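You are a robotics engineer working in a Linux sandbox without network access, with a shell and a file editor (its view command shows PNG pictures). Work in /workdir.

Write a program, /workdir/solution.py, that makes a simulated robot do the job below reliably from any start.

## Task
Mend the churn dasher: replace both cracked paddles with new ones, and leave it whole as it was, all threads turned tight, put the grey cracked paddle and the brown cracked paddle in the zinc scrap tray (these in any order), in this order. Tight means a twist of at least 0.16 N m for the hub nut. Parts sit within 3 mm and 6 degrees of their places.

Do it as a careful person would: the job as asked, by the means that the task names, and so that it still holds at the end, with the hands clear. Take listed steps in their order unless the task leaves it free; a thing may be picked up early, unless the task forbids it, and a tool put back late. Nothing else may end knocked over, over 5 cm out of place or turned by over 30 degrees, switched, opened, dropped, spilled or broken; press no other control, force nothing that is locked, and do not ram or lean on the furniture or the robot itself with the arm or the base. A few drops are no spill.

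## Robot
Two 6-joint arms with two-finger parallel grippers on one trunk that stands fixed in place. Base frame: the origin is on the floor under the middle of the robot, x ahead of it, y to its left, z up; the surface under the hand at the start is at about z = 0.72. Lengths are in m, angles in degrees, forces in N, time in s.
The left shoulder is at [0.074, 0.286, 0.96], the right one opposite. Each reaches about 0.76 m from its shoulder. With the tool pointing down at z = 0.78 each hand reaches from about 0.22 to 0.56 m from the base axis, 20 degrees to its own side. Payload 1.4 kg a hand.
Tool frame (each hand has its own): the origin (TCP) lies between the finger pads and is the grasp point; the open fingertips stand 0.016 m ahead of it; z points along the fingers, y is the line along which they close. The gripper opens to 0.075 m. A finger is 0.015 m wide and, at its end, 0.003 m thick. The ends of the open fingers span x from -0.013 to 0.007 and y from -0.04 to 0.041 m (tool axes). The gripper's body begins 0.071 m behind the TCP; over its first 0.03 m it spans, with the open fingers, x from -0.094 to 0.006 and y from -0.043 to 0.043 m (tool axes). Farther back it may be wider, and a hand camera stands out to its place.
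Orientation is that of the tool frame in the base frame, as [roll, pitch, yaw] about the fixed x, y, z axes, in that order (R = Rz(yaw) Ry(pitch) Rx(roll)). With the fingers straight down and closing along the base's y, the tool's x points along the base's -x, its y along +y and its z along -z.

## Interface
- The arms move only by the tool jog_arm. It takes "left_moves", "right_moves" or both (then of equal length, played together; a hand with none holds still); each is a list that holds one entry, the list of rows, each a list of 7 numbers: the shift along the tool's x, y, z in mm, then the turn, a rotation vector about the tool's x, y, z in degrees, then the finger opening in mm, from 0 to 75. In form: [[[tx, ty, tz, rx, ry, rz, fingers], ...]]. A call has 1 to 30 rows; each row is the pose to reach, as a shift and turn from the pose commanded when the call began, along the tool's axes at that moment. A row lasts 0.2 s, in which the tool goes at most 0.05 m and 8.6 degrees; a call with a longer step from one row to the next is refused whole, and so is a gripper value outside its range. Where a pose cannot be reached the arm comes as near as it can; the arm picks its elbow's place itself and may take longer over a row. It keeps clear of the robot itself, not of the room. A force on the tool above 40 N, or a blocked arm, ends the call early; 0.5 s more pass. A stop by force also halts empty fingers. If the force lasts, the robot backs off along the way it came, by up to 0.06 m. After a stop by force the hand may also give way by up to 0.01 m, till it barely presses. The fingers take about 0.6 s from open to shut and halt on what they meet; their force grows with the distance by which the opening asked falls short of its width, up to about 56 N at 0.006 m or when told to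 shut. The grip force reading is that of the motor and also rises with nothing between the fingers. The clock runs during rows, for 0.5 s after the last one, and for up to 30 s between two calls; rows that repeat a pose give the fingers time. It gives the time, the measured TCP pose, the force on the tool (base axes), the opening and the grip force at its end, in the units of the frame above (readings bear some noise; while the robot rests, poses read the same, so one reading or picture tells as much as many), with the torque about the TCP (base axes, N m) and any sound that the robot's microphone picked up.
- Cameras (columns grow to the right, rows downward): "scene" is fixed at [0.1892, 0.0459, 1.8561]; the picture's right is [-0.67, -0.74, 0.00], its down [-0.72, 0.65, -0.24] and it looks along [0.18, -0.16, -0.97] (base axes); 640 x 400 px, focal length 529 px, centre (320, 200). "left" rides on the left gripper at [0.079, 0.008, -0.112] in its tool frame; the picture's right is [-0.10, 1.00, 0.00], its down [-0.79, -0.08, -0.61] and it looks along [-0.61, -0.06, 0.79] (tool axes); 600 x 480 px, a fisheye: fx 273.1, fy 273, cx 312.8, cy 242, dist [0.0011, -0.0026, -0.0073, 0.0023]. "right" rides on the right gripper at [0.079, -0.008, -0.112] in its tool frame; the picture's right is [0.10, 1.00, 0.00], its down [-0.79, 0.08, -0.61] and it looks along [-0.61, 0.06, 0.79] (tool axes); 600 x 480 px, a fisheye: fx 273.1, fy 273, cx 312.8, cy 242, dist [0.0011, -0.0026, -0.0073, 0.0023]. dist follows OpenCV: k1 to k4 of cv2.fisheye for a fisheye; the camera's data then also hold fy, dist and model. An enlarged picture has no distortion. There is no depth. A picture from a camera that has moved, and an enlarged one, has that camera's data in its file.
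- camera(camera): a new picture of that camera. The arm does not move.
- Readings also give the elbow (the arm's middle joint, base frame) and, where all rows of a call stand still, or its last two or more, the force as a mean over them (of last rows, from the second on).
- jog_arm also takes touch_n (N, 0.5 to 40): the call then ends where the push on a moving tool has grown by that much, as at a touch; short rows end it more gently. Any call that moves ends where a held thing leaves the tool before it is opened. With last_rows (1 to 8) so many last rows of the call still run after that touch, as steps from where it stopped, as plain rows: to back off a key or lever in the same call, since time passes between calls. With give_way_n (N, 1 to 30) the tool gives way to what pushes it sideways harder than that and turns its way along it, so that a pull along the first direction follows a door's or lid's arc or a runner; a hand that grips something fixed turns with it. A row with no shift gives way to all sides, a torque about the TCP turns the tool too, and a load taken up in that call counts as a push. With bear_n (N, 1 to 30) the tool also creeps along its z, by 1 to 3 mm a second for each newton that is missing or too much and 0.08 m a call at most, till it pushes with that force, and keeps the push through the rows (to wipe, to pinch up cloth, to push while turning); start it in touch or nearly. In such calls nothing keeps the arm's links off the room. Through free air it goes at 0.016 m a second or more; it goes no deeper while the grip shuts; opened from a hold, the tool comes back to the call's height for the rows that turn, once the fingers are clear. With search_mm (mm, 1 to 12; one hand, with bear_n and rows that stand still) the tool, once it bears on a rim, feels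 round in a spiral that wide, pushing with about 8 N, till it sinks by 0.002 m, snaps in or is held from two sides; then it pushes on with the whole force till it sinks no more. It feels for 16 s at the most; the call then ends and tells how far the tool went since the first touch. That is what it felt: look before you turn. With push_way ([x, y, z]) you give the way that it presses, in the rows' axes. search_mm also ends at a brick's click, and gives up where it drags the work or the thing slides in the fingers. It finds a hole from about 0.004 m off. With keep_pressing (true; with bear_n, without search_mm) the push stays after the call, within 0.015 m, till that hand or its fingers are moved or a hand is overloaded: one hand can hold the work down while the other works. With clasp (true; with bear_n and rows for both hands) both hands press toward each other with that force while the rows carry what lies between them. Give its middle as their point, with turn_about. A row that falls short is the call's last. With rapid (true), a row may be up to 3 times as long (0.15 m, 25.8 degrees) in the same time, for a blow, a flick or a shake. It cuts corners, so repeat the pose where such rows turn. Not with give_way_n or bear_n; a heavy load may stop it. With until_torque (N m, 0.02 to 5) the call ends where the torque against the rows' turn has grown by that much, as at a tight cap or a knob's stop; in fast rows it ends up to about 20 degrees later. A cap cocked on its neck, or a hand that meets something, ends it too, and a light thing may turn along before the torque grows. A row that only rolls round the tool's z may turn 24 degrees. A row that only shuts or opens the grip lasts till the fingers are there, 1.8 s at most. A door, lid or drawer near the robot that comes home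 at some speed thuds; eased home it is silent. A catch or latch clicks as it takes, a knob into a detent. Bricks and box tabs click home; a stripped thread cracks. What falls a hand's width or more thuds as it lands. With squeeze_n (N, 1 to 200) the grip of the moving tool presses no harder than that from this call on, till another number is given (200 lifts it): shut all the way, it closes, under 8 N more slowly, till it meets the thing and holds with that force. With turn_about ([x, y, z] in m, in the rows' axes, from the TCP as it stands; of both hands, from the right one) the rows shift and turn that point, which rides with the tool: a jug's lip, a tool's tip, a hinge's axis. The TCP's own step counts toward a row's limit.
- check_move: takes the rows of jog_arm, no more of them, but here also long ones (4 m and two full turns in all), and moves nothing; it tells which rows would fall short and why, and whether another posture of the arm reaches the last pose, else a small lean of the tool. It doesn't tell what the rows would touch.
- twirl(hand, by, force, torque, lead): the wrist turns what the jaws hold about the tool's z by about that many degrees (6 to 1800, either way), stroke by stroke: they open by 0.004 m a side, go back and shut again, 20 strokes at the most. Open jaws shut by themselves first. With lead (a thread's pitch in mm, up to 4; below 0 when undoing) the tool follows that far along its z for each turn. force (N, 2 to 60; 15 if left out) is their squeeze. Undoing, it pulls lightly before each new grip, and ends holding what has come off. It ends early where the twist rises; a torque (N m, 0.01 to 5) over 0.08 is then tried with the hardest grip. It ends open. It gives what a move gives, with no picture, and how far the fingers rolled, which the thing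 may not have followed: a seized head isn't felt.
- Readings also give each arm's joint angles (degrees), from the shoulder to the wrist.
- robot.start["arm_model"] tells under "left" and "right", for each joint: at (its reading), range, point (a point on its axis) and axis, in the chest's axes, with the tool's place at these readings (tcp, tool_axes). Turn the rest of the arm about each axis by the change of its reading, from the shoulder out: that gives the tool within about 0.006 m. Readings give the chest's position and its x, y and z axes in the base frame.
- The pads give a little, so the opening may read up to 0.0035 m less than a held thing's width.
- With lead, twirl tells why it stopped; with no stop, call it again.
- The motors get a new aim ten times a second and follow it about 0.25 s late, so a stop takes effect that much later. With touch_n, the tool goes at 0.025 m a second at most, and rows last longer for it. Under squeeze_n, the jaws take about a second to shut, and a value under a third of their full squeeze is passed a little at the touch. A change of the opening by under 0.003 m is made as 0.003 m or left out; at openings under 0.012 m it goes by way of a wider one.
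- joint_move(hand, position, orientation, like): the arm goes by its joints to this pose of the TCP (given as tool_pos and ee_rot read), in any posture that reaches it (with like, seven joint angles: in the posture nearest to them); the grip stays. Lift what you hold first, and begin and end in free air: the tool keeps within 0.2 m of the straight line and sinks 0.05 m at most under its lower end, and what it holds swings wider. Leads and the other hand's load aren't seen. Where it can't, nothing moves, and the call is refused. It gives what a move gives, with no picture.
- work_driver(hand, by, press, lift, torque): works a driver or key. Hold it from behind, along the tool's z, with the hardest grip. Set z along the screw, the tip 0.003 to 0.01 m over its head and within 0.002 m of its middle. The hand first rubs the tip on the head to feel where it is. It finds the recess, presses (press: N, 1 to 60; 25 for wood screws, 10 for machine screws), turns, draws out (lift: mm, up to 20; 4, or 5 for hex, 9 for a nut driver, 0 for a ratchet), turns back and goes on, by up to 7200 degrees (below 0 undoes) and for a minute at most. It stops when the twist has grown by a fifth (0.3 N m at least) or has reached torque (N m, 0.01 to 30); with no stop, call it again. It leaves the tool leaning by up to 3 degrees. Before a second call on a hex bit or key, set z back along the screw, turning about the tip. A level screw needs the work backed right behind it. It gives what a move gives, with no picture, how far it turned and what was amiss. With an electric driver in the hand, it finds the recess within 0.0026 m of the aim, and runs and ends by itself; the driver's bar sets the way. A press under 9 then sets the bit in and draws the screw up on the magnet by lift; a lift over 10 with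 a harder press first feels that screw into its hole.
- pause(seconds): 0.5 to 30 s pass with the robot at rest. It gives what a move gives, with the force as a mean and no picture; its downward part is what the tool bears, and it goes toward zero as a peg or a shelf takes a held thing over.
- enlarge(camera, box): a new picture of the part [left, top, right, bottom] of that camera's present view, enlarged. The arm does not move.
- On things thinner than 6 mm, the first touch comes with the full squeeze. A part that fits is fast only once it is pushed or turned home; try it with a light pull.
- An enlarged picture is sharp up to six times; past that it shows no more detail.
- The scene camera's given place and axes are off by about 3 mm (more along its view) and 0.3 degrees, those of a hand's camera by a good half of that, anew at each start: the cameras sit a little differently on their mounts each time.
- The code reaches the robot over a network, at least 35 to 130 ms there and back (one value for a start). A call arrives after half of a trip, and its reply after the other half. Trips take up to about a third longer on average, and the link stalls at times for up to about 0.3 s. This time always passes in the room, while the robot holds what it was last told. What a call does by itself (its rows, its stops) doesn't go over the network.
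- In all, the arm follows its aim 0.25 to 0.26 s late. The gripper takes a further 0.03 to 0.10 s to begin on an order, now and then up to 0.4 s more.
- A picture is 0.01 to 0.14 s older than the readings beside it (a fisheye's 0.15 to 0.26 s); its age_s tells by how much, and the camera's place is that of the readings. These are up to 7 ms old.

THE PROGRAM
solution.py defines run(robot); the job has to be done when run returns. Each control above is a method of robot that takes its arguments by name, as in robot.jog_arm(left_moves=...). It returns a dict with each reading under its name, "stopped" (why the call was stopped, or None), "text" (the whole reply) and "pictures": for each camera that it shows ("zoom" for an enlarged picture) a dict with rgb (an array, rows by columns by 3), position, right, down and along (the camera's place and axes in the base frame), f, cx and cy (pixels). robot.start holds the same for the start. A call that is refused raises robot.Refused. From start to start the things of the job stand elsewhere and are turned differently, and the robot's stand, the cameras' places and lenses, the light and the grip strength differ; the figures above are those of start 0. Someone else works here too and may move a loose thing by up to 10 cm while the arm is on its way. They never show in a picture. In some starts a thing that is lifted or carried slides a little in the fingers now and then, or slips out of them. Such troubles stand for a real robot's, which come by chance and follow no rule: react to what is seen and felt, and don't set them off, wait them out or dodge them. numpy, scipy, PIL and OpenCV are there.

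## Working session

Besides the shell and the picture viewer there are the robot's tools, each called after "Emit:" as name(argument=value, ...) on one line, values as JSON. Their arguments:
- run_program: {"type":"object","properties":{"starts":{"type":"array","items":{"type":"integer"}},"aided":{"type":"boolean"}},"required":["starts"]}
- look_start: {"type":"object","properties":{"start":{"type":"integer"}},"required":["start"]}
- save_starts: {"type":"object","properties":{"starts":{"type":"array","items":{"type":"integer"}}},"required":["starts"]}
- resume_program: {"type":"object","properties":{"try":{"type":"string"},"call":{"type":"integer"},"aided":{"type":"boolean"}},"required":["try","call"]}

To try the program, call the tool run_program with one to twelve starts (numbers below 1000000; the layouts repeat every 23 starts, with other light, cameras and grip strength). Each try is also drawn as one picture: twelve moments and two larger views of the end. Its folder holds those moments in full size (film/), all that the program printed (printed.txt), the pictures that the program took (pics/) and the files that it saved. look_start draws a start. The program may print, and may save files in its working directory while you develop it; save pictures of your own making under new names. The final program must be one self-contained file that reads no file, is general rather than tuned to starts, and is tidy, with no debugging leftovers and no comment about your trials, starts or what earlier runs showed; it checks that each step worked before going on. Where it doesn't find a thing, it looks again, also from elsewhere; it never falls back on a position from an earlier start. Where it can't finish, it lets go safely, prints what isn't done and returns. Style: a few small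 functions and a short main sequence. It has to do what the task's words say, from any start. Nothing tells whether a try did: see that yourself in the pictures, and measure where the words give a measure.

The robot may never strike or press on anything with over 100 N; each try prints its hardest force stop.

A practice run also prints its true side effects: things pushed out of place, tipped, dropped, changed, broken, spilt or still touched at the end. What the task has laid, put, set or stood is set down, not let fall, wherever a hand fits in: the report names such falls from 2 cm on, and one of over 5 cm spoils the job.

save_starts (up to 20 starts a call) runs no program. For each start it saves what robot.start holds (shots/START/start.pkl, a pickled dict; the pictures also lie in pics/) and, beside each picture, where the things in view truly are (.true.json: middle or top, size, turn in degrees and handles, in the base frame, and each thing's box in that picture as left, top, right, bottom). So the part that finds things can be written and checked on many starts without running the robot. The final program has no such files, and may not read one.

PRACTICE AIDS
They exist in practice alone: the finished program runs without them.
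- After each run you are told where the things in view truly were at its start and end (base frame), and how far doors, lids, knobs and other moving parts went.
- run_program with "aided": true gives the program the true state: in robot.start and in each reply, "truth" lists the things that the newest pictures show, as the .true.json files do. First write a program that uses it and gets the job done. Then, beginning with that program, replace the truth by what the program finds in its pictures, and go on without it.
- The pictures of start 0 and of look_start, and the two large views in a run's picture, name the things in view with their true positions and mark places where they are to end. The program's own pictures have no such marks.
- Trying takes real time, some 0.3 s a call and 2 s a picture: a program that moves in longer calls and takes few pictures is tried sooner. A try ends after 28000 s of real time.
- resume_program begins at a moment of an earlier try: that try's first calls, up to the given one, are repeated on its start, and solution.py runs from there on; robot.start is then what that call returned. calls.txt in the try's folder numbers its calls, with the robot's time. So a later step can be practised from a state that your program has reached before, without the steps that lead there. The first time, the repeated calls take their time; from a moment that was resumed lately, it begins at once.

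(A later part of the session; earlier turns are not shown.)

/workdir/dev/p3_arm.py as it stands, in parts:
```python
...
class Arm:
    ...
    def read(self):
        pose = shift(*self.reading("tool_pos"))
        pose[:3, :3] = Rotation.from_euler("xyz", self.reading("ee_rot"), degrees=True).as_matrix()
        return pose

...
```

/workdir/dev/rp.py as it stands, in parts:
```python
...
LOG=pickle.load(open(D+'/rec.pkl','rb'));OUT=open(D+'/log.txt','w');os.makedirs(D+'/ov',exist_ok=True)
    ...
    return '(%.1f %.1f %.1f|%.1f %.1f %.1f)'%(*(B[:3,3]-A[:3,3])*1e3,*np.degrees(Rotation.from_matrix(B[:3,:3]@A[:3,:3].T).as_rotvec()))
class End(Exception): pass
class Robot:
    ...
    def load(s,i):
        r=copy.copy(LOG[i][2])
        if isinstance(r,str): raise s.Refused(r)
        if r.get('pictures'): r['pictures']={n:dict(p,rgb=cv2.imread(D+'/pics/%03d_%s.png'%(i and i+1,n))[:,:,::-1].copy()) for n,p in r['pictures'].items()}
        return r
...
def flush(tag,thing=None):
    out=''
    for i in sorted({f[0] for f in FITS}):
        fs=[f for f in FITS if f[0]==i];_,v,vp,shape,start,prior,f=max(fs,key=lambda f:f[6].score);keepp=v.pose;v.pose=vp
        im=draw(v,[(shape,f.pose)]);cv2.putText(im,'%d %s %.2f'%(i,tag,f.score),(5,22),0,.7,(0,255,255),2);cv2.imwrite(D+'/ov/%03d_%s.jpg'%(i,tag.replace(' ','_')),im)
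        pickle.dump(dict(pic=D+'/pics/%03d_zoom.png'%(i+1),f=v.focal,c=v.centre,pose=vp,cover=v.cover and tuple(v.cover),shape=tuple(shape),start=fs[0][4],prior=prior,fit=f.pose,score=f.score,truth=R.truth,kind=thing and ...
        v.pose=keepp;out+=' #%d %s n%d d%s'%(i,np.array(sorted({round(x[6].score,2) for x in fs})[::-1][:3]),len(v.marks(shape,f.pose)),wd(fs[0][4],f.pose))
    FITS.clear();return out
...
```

```bash
cd /workdir/dev; python3 - <<'E'
s=open('rp.py').read()
s=s.replace("class End(","PICS=dict(zip([i for i,l in enumerate(LOG) if l[0]=='enlarge' and not isinstance(l[2],str)],sorted(glob.glob(D+'/pics/*_zoom.png'))))\nclass End(")
s=s.replace("D+'/pics/%03d_%s.png'%(i and i+1,n)","PICS[i] if i else D+'/pics/000_%s.png'%n").replace("D+'/pics/%03d_zoom.png'%(i+1)","PICS[i]")
open('rp.py','w').write(s)
E
(python3 rp.py 011_start11 & python3 rp.py 011_start3; wait); cut -c1-250 ../runs/011_start11/log.txt
```

```text
===== pick_out_cracked at call 2
  FIND dasher  #3 [0.63 0.3  0.28] n783 d(0.1 1.2 0.2|0.3 0.4 0.1) #4 [0.73 0.31 0.28] n781 d(1.0 0.4 4.0|-0.2 -0.6 -0.1)   cpu 4.5 [554.9 -274.3 720.0|0.0 0.0 0.0]
  FIND scrap tray  #5 [0.6  0.57 0.56] n140 d(-0.9 2.6 -1.1|-0.2 0.2 1.6) #6 [0.78 0.76 0.45] n140 d(0.4 0.4 0.7|-0.0 -0.0 0.4)   cpu 2.4 [462.5 -63.3 720.0|0.0 0.0 152.0]
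  FIND paddle rest  #7 [0.54 0.26 0.25] n699 d(151.3 -112.4 0.6|-0.1 -0.3 -58.5) #8 [0.64 0.28 0.27] n700 d(0.4 1.1 0.9|0.5 0.1 -0.2)   cpu 8.9 [536.0 243.8 720.0|0.0 0.0 31.3]
9 19.3 r travel<overlook<study<pick_out_cra 15 [551.1 -273.6 932.4|179.9 24.6 128.4] lag (-3.8 0.7 4.1|0.4 0.2 0.5) F [ 1. -1.  0.] Mz 0.07 op 75.0   
  LOOK dasher  #10 [0.68 0.27 0.21] n749 d(-4.2 -16.2 -0.5|-2.2 2.0 -3.1)  TRUE-EST [-6.  3. -0.] yaw -90.0/-8 tilt 0/0 cpu 0.7 off [-0.4 -0.6  0.9 -0.7 -0.6  5.3] mount (-0.0 -0.1 0.1|-0.0 0.0 0.1)
11 22.1 r travel<overlook<study<pick_out_cra 7 [560.3 -282.4 921.8|-179.8 24.2 -178.7] lag (-0.4 0.4 -6.5|-0.2 0.8 -0.7) F [5. 1. 0.] Mz -0.05 op 75.0   
  LOOK dasher  #12 [0.61 0.23 0.18] n735 d(-13.2 13.4 -1.4|2.6 2.6 -0.3)  TRUE-EST [-12.   1.  -0.] yaw -90.0/0 tilt 0/0 cpu 0.6 off [-0.7 -1.3  2.1 -4.1 -2.6 -3.8] mount (0.0 -0.3 0.7|0.1 0.0 0.1)
13 24.7 r travel<overlook<study<pick_out_cra 6 [565.8 -280.5 933.4|-179.3 25.0 -123.0] lag (-0.9 0.4 5.0|-0.3 -0.5 -0.4) F [-3.  1. -1.] Mz -0.05 op 75.0   
  LOOK dasher  #14 [0.65 0.3  0.25] n795 d(1.9 3.6 1.4|0.4 0.5 0.0)  TRUE-EST [-17.  -1.  -1.] yaw -90.0/1 tilt 0/0 cpu 0.9 off [-0.6 -0.5  0.7 -3.8 -2.5 -3.9] mount (1.9 -0.6 0.9|0.4 0.1 -0.0)
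===== take_off_nut at call 14
15 27.5 r travel<reach_nut<unscrew<take_off_ 7 [548.0 -282.0 915.0|179.5 29.0 -177.4] lag (1.6 -1.7 -4.0|0.2 0.8 0.5) F [1. 0. 0.] Mz 0.10 op 60.1   
  LOOK dasher  #16 [0.59 0.58] n715 d(-1.8 -0.2 -1.8|-0.4 -0.2 0.1)  TRUE-EST [-17.  -1.   1.] yaw -90.0/0 tilt 0/0 cpu 0.5 off [-0.7  0.  -0.3 -3.4 -2.4 -3.6] mount (1.6 -0.6 1.0|0.4 0.0 -0.1)
  GAUGE hub nut  #17 [0.52 0.2  0.14] n121 d(0.5 -0.0 -0.5|-0.1 1.0 -0.0) => -0.5 TRUE-EST [-17.  -1.   0.] yaw -90.0/0 tilt 0/0 cpu 0.2 
18 29.7 r move<reach_nut<unscrew<take_off_nu 4 [566.7 -278.4 892.0|179.6 30.6 -177.8] lag (-0.6 -1.1 5.9|0.3 -0.1 0.6) F [-1. -1.  1.] Mz 0.03 op 60.1   
19 31.1 r stroke<unscrew<take_off_nut 4 [569.8 -274.5 889.9|178.9 29.7 111.5] lag (-1.5 -0.3 5.0|0.7 0.0 0.1) F [-7. -2. -1.] Mz 0.05 op 60.1   TRUE-EST [-17.  -1.   0.] yaw -90.0/0 tilt 0/0
20 31.9 r move<stroke<unscrew<take_off_nut 1 [571.7 -274.3 878.5|179.9 29.8 112.2] lag (-0.5 1.1 4.1|0.6 -0.2 -0.0) F [-2.  0. -0.] Mz 0.00 op 60.1   TRUE-EST [-17.  -1.   0.] yaw -90.0/0 tilt 0/0
21 34.1 r stroke<unscrew<take_off_nut 7 [564.0 -283.6 870.9|177.4 28.0 -109.6] lag (-7.2 -1.4 -10.7|-1.5 2.5 -0.5) F [ 4. -0. -3.] Mz -0.05 op 30.7   TRUE-EST [-17.  -1.   1.] yaw 47.0/0 tilt 0/0
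22 36.3 r stroke<unscrew<take_off_nut 7 [574.3 -275.7 880.7|179.2 30.2 112.1] lag (2.0 -0.2 5.7|0.5 -0.9 0.3) F [5. 0. 1.] Mz 0.05 op 59.6   TRUE-EST [-18.  -1.   1.] yaw 45.0/0 tilt 0/0
23 38.7 r stroke<unscrew<take_off_nut 7 [569.4 -282.0 877.5|179.2 29.3 -108.5] lag (-1.7 0.3 -5.1|-0.8 0.6 -0.4) F [ 6. -0. -0.] Mz -0.05 op 30.0   TRUE-EST [-18.  -1.   1.] yaw -178.0/0 tilt 0/0
24 40.7 r stroke<unscrew<take_off_nut 7 [569.3 -276.0 877.6|-179.1 29.9 112.7] lag (-2.9 -0.6 2.4|0.2 0.5 0.1) F [-7. -2. -1.] Mz 0.08 op 60.1   TRUE-EST [-18.  -1.   1.] yaw -179.0/0 tilt 0/0
25 42.9 r stroke<unscrew<take_off_nut 7 [564.0 -281.9 872.8|177.8 28.7 -109.0] lag (-7.2 0.3 -9.9|-0.9 1.9 -0.1) F [-5.  1. -4.] Mz -0.11 op 30.0   TRUE-EST [-18.  -1.   2.] yaw -38.0/0 tilt 0/0
26 44.9 r stroke<unscrew<take_off_nut 7 [569.5 -275.8 880.0|-179.4 29.7 112.8] lag (-2.7 -0.3 4.2|0.5 0.4 0.2) F [-7. -1. -2.] Mz 0.04 op 60.1   TRUE-EST [-18.  -0.   2.] yaw -45.0/0 tilt 0/0
27 47.1 r stroke<unscrew<take_off_nut 7 [562.5 -280.2 869.9|176.7 28.7 -109.1] lag (-8.7 1.9 -13.0|-0.6 2.9 0.2) F [-8.  2. -5.] Mz -0.06 op 30.9   TRUE-EST [-18.  -0.   2.] yaw 96.0/0 tilt 0/0
28 49.1 r stroke<unscrew<take_off_nut 7 [570.9 -276.0 879.5|-179.7 29.7 112.7] lag (-1.3 -0.5 3.2|0.6 0.1 0.3) F [-2. -1. -0.] Mz 0.01 op 59.8   TRUE-EST [-18.  -0.   2.] yaw 85.0/0 tilt 0/0
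29 51.3 r stroke<unscrew<take_off_nut 7 [564.1 -277.4 877.2|177.5 29.5 -109.2] lag (-7.1 4.8 -6.6|-0.1 1.9 -0.3) F [-4.  2. -4.] Mz -0.10 op 29.8   TRUE-EST [-18.  -0.   2.] yaw -141.0/0 tilt 0/0
30 53.3 r stroke<unscrew<take_off_nut 7 [569.1 -276.6 880.9|-179.6 29.8 112.6] lag (-3.1 -1.1 4.1|0.5 0.2 0.1) F [-8. -2. -0.] Mz 0.06 op 59.8   TRUE-EST [-19.   1.   2.] yaw -145.0/0 tilt 0/0
31 55.6 r stroke<unscrew<take_off_nut 7 [565.3 -278.1 881.0|178.0 29.6 -108.8] lag (-5.8 4.1 -3.4|-0.2 1.5 -0.1) F [-6.  3. -2.] Mz -0.10 op 29.8   TRUE-EST [-19.   1.   3.] yaw -3.0/0 tilt 0/0
32 56.8 r stroke<unscrew<take_off_nut 7 [570.5 -279.0 873.0|179.0 29.6 -114.5] lag (-7.8 -0.8 -8.0|10.1 7.1 133.2) F [-4.  0. -2.] Mz -0.02 op 59.8 stopped in row 3 (right hand): the force on the tool passed its limit at 40 N (the readings are from a
33 62.0 r move<stroke<unscrew<take_off_nut 23 [573.2 -275.6 886.8|179.4 29.5 112.5] lag (2.3 0.2 4.2|0.5 -0.5 0.5) F [-5. -1. -1.] Mz 0.04 op 59.8   TRUE-EST [-19.   1.   3.] yaw -9.0/0 tilt 0/0
34 64.2 r stroke<unscrew<take_off_nut 7 [561.7 -278.3 875.1|176.7 28.7 -108.9] lag (-9.5 3.8 -9.3|-0.6 2.9 0.4) F [-9.  2.  1.] Mz -0.10 op 30.9   TRUE-EST [-19.   1.   3.] yaw 132.0/0 tilt 0/0
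35 66.2 r stroke<unscrew<take_off_nut 7 [569.3 -276.8 884.6|-179.8 29.3 113.0] lag (-1.6 -1.0 1.7|0.4 0.2 0.6) F [-8. -3. -2.] Mz 0.05 op 59.8   TRUE-EST [-19.   1.   3.] yaw 118.0/0 tilt 0/0
36 68.7 r stroke<unscrew<take_off_nut 7 [562.4 -276.7 882.8|176.4 29.1 -109.4] lag (-8.7 5.4 -2.1|-0.2 3.0 0.1) F [4. 1. 1.] Mz -0.07 op 29.8   TRUE-EST [-19.   1.   4.] yaw -104.0/0 tilt 0/0
37 70.8 r stroke<unscrew<take_off_nut 7 [569.1 -277.0 887.1|-179.6 29.1 113.0] lag (-1.8 -1.2 3.7|0.5 0.4 0.5) F [-8. -2. -1.] Mz 0.02 op 59.8   TRUE-EST [-19.   1.   4.] yaw -120.0/0 tilt 0/0
38 71.6 r move<stroke<unscrew<take_off_nut 1 [574.5 -274.1 887.3|179.2 30.0 112.2] lag (1.9 0.5 7.5|0.6 -0.4 0.7) F [-3. -0.  1.] Mz 0.03 op 59.8   TRUE-EST [-19.   1.   4.] yaw -120.0/0 tilt 0/0
39 73.8 r stroke<unscrew<take_off_nut 7 [561.7 -278.8 877.4|176.7 28.8 -109.0] lag (-9.5 3.3 -7.9|-0.6 2.8 0.3) F [ 2.  2. -3.] Mz -0.09 op 30.9   TRUE-EST [-19.   1.   4.] yaw 21.0/0 tilt 0/0
40 75.8 r stroke<unscrew<take_off_nut 7 [571.1 -275.5 882.2|-179.8 29.8 112.7] lag (-1.5 -0.9 2.2|0.3 0.4 0.7) F [-6. -2. -1.] Mz 0.05 op 59.8   TRUE-EST [-20.   1.   4.] yaw 18.0/0 tilt 0/0
41 78.0 r stroke<unscrew<take_off_nut 7 [561.1 -277.5 875.3|176.3 28.7 -109.5] lag (-10.1 4.6 -10.5|-0.5 3.1 0.1) F [-3.  1. -2.] Mz -0.13 op 30.9   TRUE-EST [-20.   1.   5.] yaw 157.0/0 tilt 0/0
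42 80.1 r stroke<unscrew<take_off_nut 7 [575.2 -273.0 885.5|179.0 30.2 111.9] lag (2.6 1.6 4.7|0.5 -0.7 0.6) F [6. 0. 1.] Mz 0.06 op 59.8   TRUE-EST [-20.   2.   5.] yaw 154.0/0 tilt 0/0
43 80.9 r move<stroke<unscrew<take_off_nut 1 [573.7 -275.3 885.4|179.4 30.0 112.0] lag (5.5 2.1 5.5|0.3 -1.5 0.6) F [1. 0. 0.] Mz 0.03 op 59.8   TRUE-EST [-20.   2.   5.] yaw 154.0/0 tilt 0/0
44 83.2 r stroke<unscrew<take_off_nut 7 [562.0 -278.6 877.2|176.5 28.7 -109.2] lag (-9.2 3.5 -9.1|-0.6 3.0 0.2) F [-4.  2. -4.] Mz -0.08 op 30.0   TRUE-EST [-20.   2.   5.] yaw -69.0/0 tilt 0/0
45 85.2 r stroke<unscrew<take_off_nut 7 [568.6 -277.1 882.2|-179.0 29.4 112.6] lag (0.4 0.3 2.2|0.4 0.0 0.4) F [4. 1. 1.] Mz 0.06 op 60.1   TRUE-EST [-20.   2.   5.] yaw -79.0/0 tilt 0/0
46 87.4 r stroke<unscrew<take_off_nut 7 [560.9 -276.2 876.9|176.3 28.7 -109.3] lag (-10.3 5.8 -9.8|-0.5 3.2 0.3) F [ 0.  2. -4.] Mz -0.09 op 30.9   TRUE-EST [-20.   2.   6.] yaw 62.0/0 tilt 0/0
47 89.4 r stroke<unscrew<take_off_nut 7 [567.3 -277.6 882.1|-178.7 29.3 112.8] lag (-0.9 -0.2 1.7|0.4 0.3 0.5) F [-7. -2. -2.] Mz 0.04 op 59.8   TRUE-EST [-21.   2.   6.] yaw 58.0/0 tilt 0/0
48 90.2 r move<stroke<unscrew<take_off_nut 1 [573.9 -275.7 888.1|179.4 29.8 111.9] lag (2.2 -0.2 4.3|0.5 -0.4 0.3) F [2. 0. 1.] Mz 0.00 op 59.8   TRUE-EST [-21.   2.   6.] yaw 58.0/0 tilt 0/0
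49 92.4 r stroke<unscrew<take_off_nut 7 [559.4 -275.1 875.0|175.4 28.9 -109.4] lag (-11.8 6.9 -12.0|-0.1 3.9 0.6) F [-9.  3. -0.] Mz -0.06 op 31.1   TRUE-EST [-21.   2.   6.] yaw -161.0/0 tilt 0/0
50 94.4 r stroke<unscrew<take_off_nut 7 [571.3 -276.6 886.2|-180.0 29.8 112.3] lag (-0.4 -1.1 2.1|0.3 0.1 0.4) F [ 5.  0. -0.] Mz 0.04 op 60.1   TRUE-EST [-21.   2.   6.] yaw 177.0/0 tilt 0/0
51 96.6 r stroke<unscrew<take_off_nut 7 [560.1 -275.0 880.0|175.7 29.5 -109.4] lag (-11.1 7.1 -7.7|0.4 3.4 0.4) F [-8.  3. -4.] Mz -0.11 op 29.8   TRUE-EST [-21.   2.   7.] yaw -42.0/0 tilt 0/0
52 98.6 r stroke<unscrew<take_off_nut 7 [570.5 -275.6 886.4|-179.6 29.5 112.7] lag (-1.2 -0.1 1.9|0.5 0.5 0.6) F [-8. -0. -1.] Mz 0.02 op 59.8   TRUE-EST [-21.   2.   7.] yaw -55.0/0 tilt 0/0
53 100.8 r stroke<unscrew<take_off_nut 7 [560.1 -272.8 877.8|175.2 29.7 -109.7] lag (-11.2 9.2 -10.4|0.7 3.7 0.3) F [-2.  1. -2.] Mz -0.09 op 29.8   TRUE-EST [-21.   2.   7.] yaw 79.0/0 tilt 0/0
54 103.0 r stroke<unscrew<take_off_nut 7 [574.8 -275.2 890.5|179.3 29.9 111.8] lag (3.1 0.3 5.3|0.5 -0.6 0.4) F [-3. -0. -0.] Mz 0.03 op 59.8   TRUE-EST [-21.   2.   7.] yaw 60.0/0 tilt 0/0
55 103.9 r move<stroke<unscrew<take_off_nut 1 [569.2 -276.0 880.4|-179.4 29.6 112.5] lag (1.6 0.1 -0.9|0.4 -0.2 0.2) F [ 1. -1. -0.] Mz 0.01 op 59.8   TRUE-EST [-21.   2.   7.] yaw 60.0/0 tilt 0/0
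56 106.5 r stroke<unscrew<take_off_nut 7 [561.1 -278.6 869.2|176.1 28.0 -108.4] lag (-10.2 3.4 -19.3|-1.1 3.6 1.2) F [-12.   2.  -7.] Mz -0.06 op 51.0   TRUE-EST [-19.   2.   8.] yaw -156.0/0 tilt 1/0
57 107.5 r fingers<stroke<unscrew<take_off_nu 1 [572.3 -282.8 883.1|179.0 29.5 -107.7] lag (1.1 -0.5 -6.3|-0.5 0.7 0.5) F [ 7. -1.  2.] Mz 0.04 op 75.0   TRUE-EST [-21.   2.   7.] yaw -155.0/0 tilt 0/0
58 108.3 r back_off<stroke<unscrew<take_off_n 1 [570.9 -281.3 909.6|178.0 29.0 -108.2] lag (1.7 1.2 2.2|0.2 -0.2 0.4) F [ 4. -0.  1.] Mz 0.02 op 75.0   TRUE-EST [-21.   2.   7.] yaw -155.0/0 tilt 0/0
!!! the fingers lost the nut
59 110.9 r travel<reach_nut<unscrew<take_off_ 9 [548.2 -280.6 916.3|180.0 23.0 -177.0] lag (-3.3 -1.3 -3.8|0.1 1.0 0.6) F [-7. -0. -3.] Mz -0.02 op 60.1   
  LOOK dasher  #60 [0.2  0.15 0.13] n687 d(19.2 6.0 2.3|0.9 -0.2 -9.7) NONE TRUE-EST [-21.   2.   1.] yaw -104.0/0 tilt 0/0 cpu 0.4 off [-0.7  0.  -0.3 -3.4 -2.4 -3.6] mount (1.6 -0.6 1.0|0.4 0.0 -0.1)
!!! the dasher is not where it was
61 112.5 r travel<reach_nut<unscrew<take_off_ 2 [548.7 -280.0 917.0|-180.0 23.2 -176.9] lag (-2.8 -0.7 -3.1|0.1 0.8 0.7) F [-4.  0. -2.] Mz 0.04 op 60.1   
  LOOK dasher  #62 [0.29 0.14] n716 d(-0.8 4.7 -0.6|-0.3 -0.0 -10.7) NONE TRUE-EST [-21.   2.   1.] yaw -104.0/0 tilt 0/0 cpu 0.4 off [-0.7  0.  -0.3 -3.4 -2.4 -3.6] mount (1.6 -0.6 1.0|0.4 0.0 -0.1)
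!!! the dasher is not where it was
63 114.2 r travel<reach_nut<unscrew<take_off_ 2 [548.8 -280.0 917.2|-180.0 23.2 -176.9] lag (-2.7 -0.7 -2.9|0.1 0.8 0.7) F [-4. -1. -1.] Mz 0.03 op 60.1   
  LOOK dasher  #64 [0.28 0.15] n716 d(-1.0 4.6 -0.9|-0.5 0.1 -10.5) NONE TRUE-EST [-21.   2.   1.] yaw -104.0/0 tilt 0/0 cpu 0.4 off [-0.7  0.  -0.3 -3.4 -2.4 -3.6] mount (1.6 -0.6 1.0|0.4 0.0 -0.1)
!!! the dasher is not where it was
64 114.2 r travel<reach_nut<unscrew<take_off_ 2 [548.8 -280.0 917.2|-180.0 23.2 -176.9] lag (-2.7 -0.7 -2.9|0.1 0.8 0.7) F [-4. -1. -1.] Mz 0.03 op 60.1   
end at 64 of 65 (jog_arm)Traceback (most recent call last):
  File "/workdir/dev/rp.py", line 89, in <module>
    try: run(R)
         ~~~^^^
  File "sol", line 1194, in run
  File "/workdir/dev/rp.py", line 87, in persist
    L('=====',step.__name__,*a,'at call',R.i);return _persist(bench,step,*a)
                                                     ~~~~~~~~^^^^^^^^^^^^^^^
  File "sol", line 1160, in persist
  File "sol", line 1118, in take_off_nut
  File "sol", line 980, in advance
  File "sol", line 935, in set_down
  File "sol", line 885, in confirm
  File "/workdir/dev/rp.py", line 66, in w
    'off %s mount %s'%(a[0].offsets.round(1),fv(inv(a[0].given_mount)@a[0].mount)) if name=='look' and thing.kind in(HUB,REST) else fmt(thing.pose) if name=='find' and thing.place is not None else '')
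                                                                                                       ^^^^^^^^^^^^^^^^^^^^^^^
ValueError: operands could not be broadcast together with shapes (608,4,3) (396,4,3) 
```

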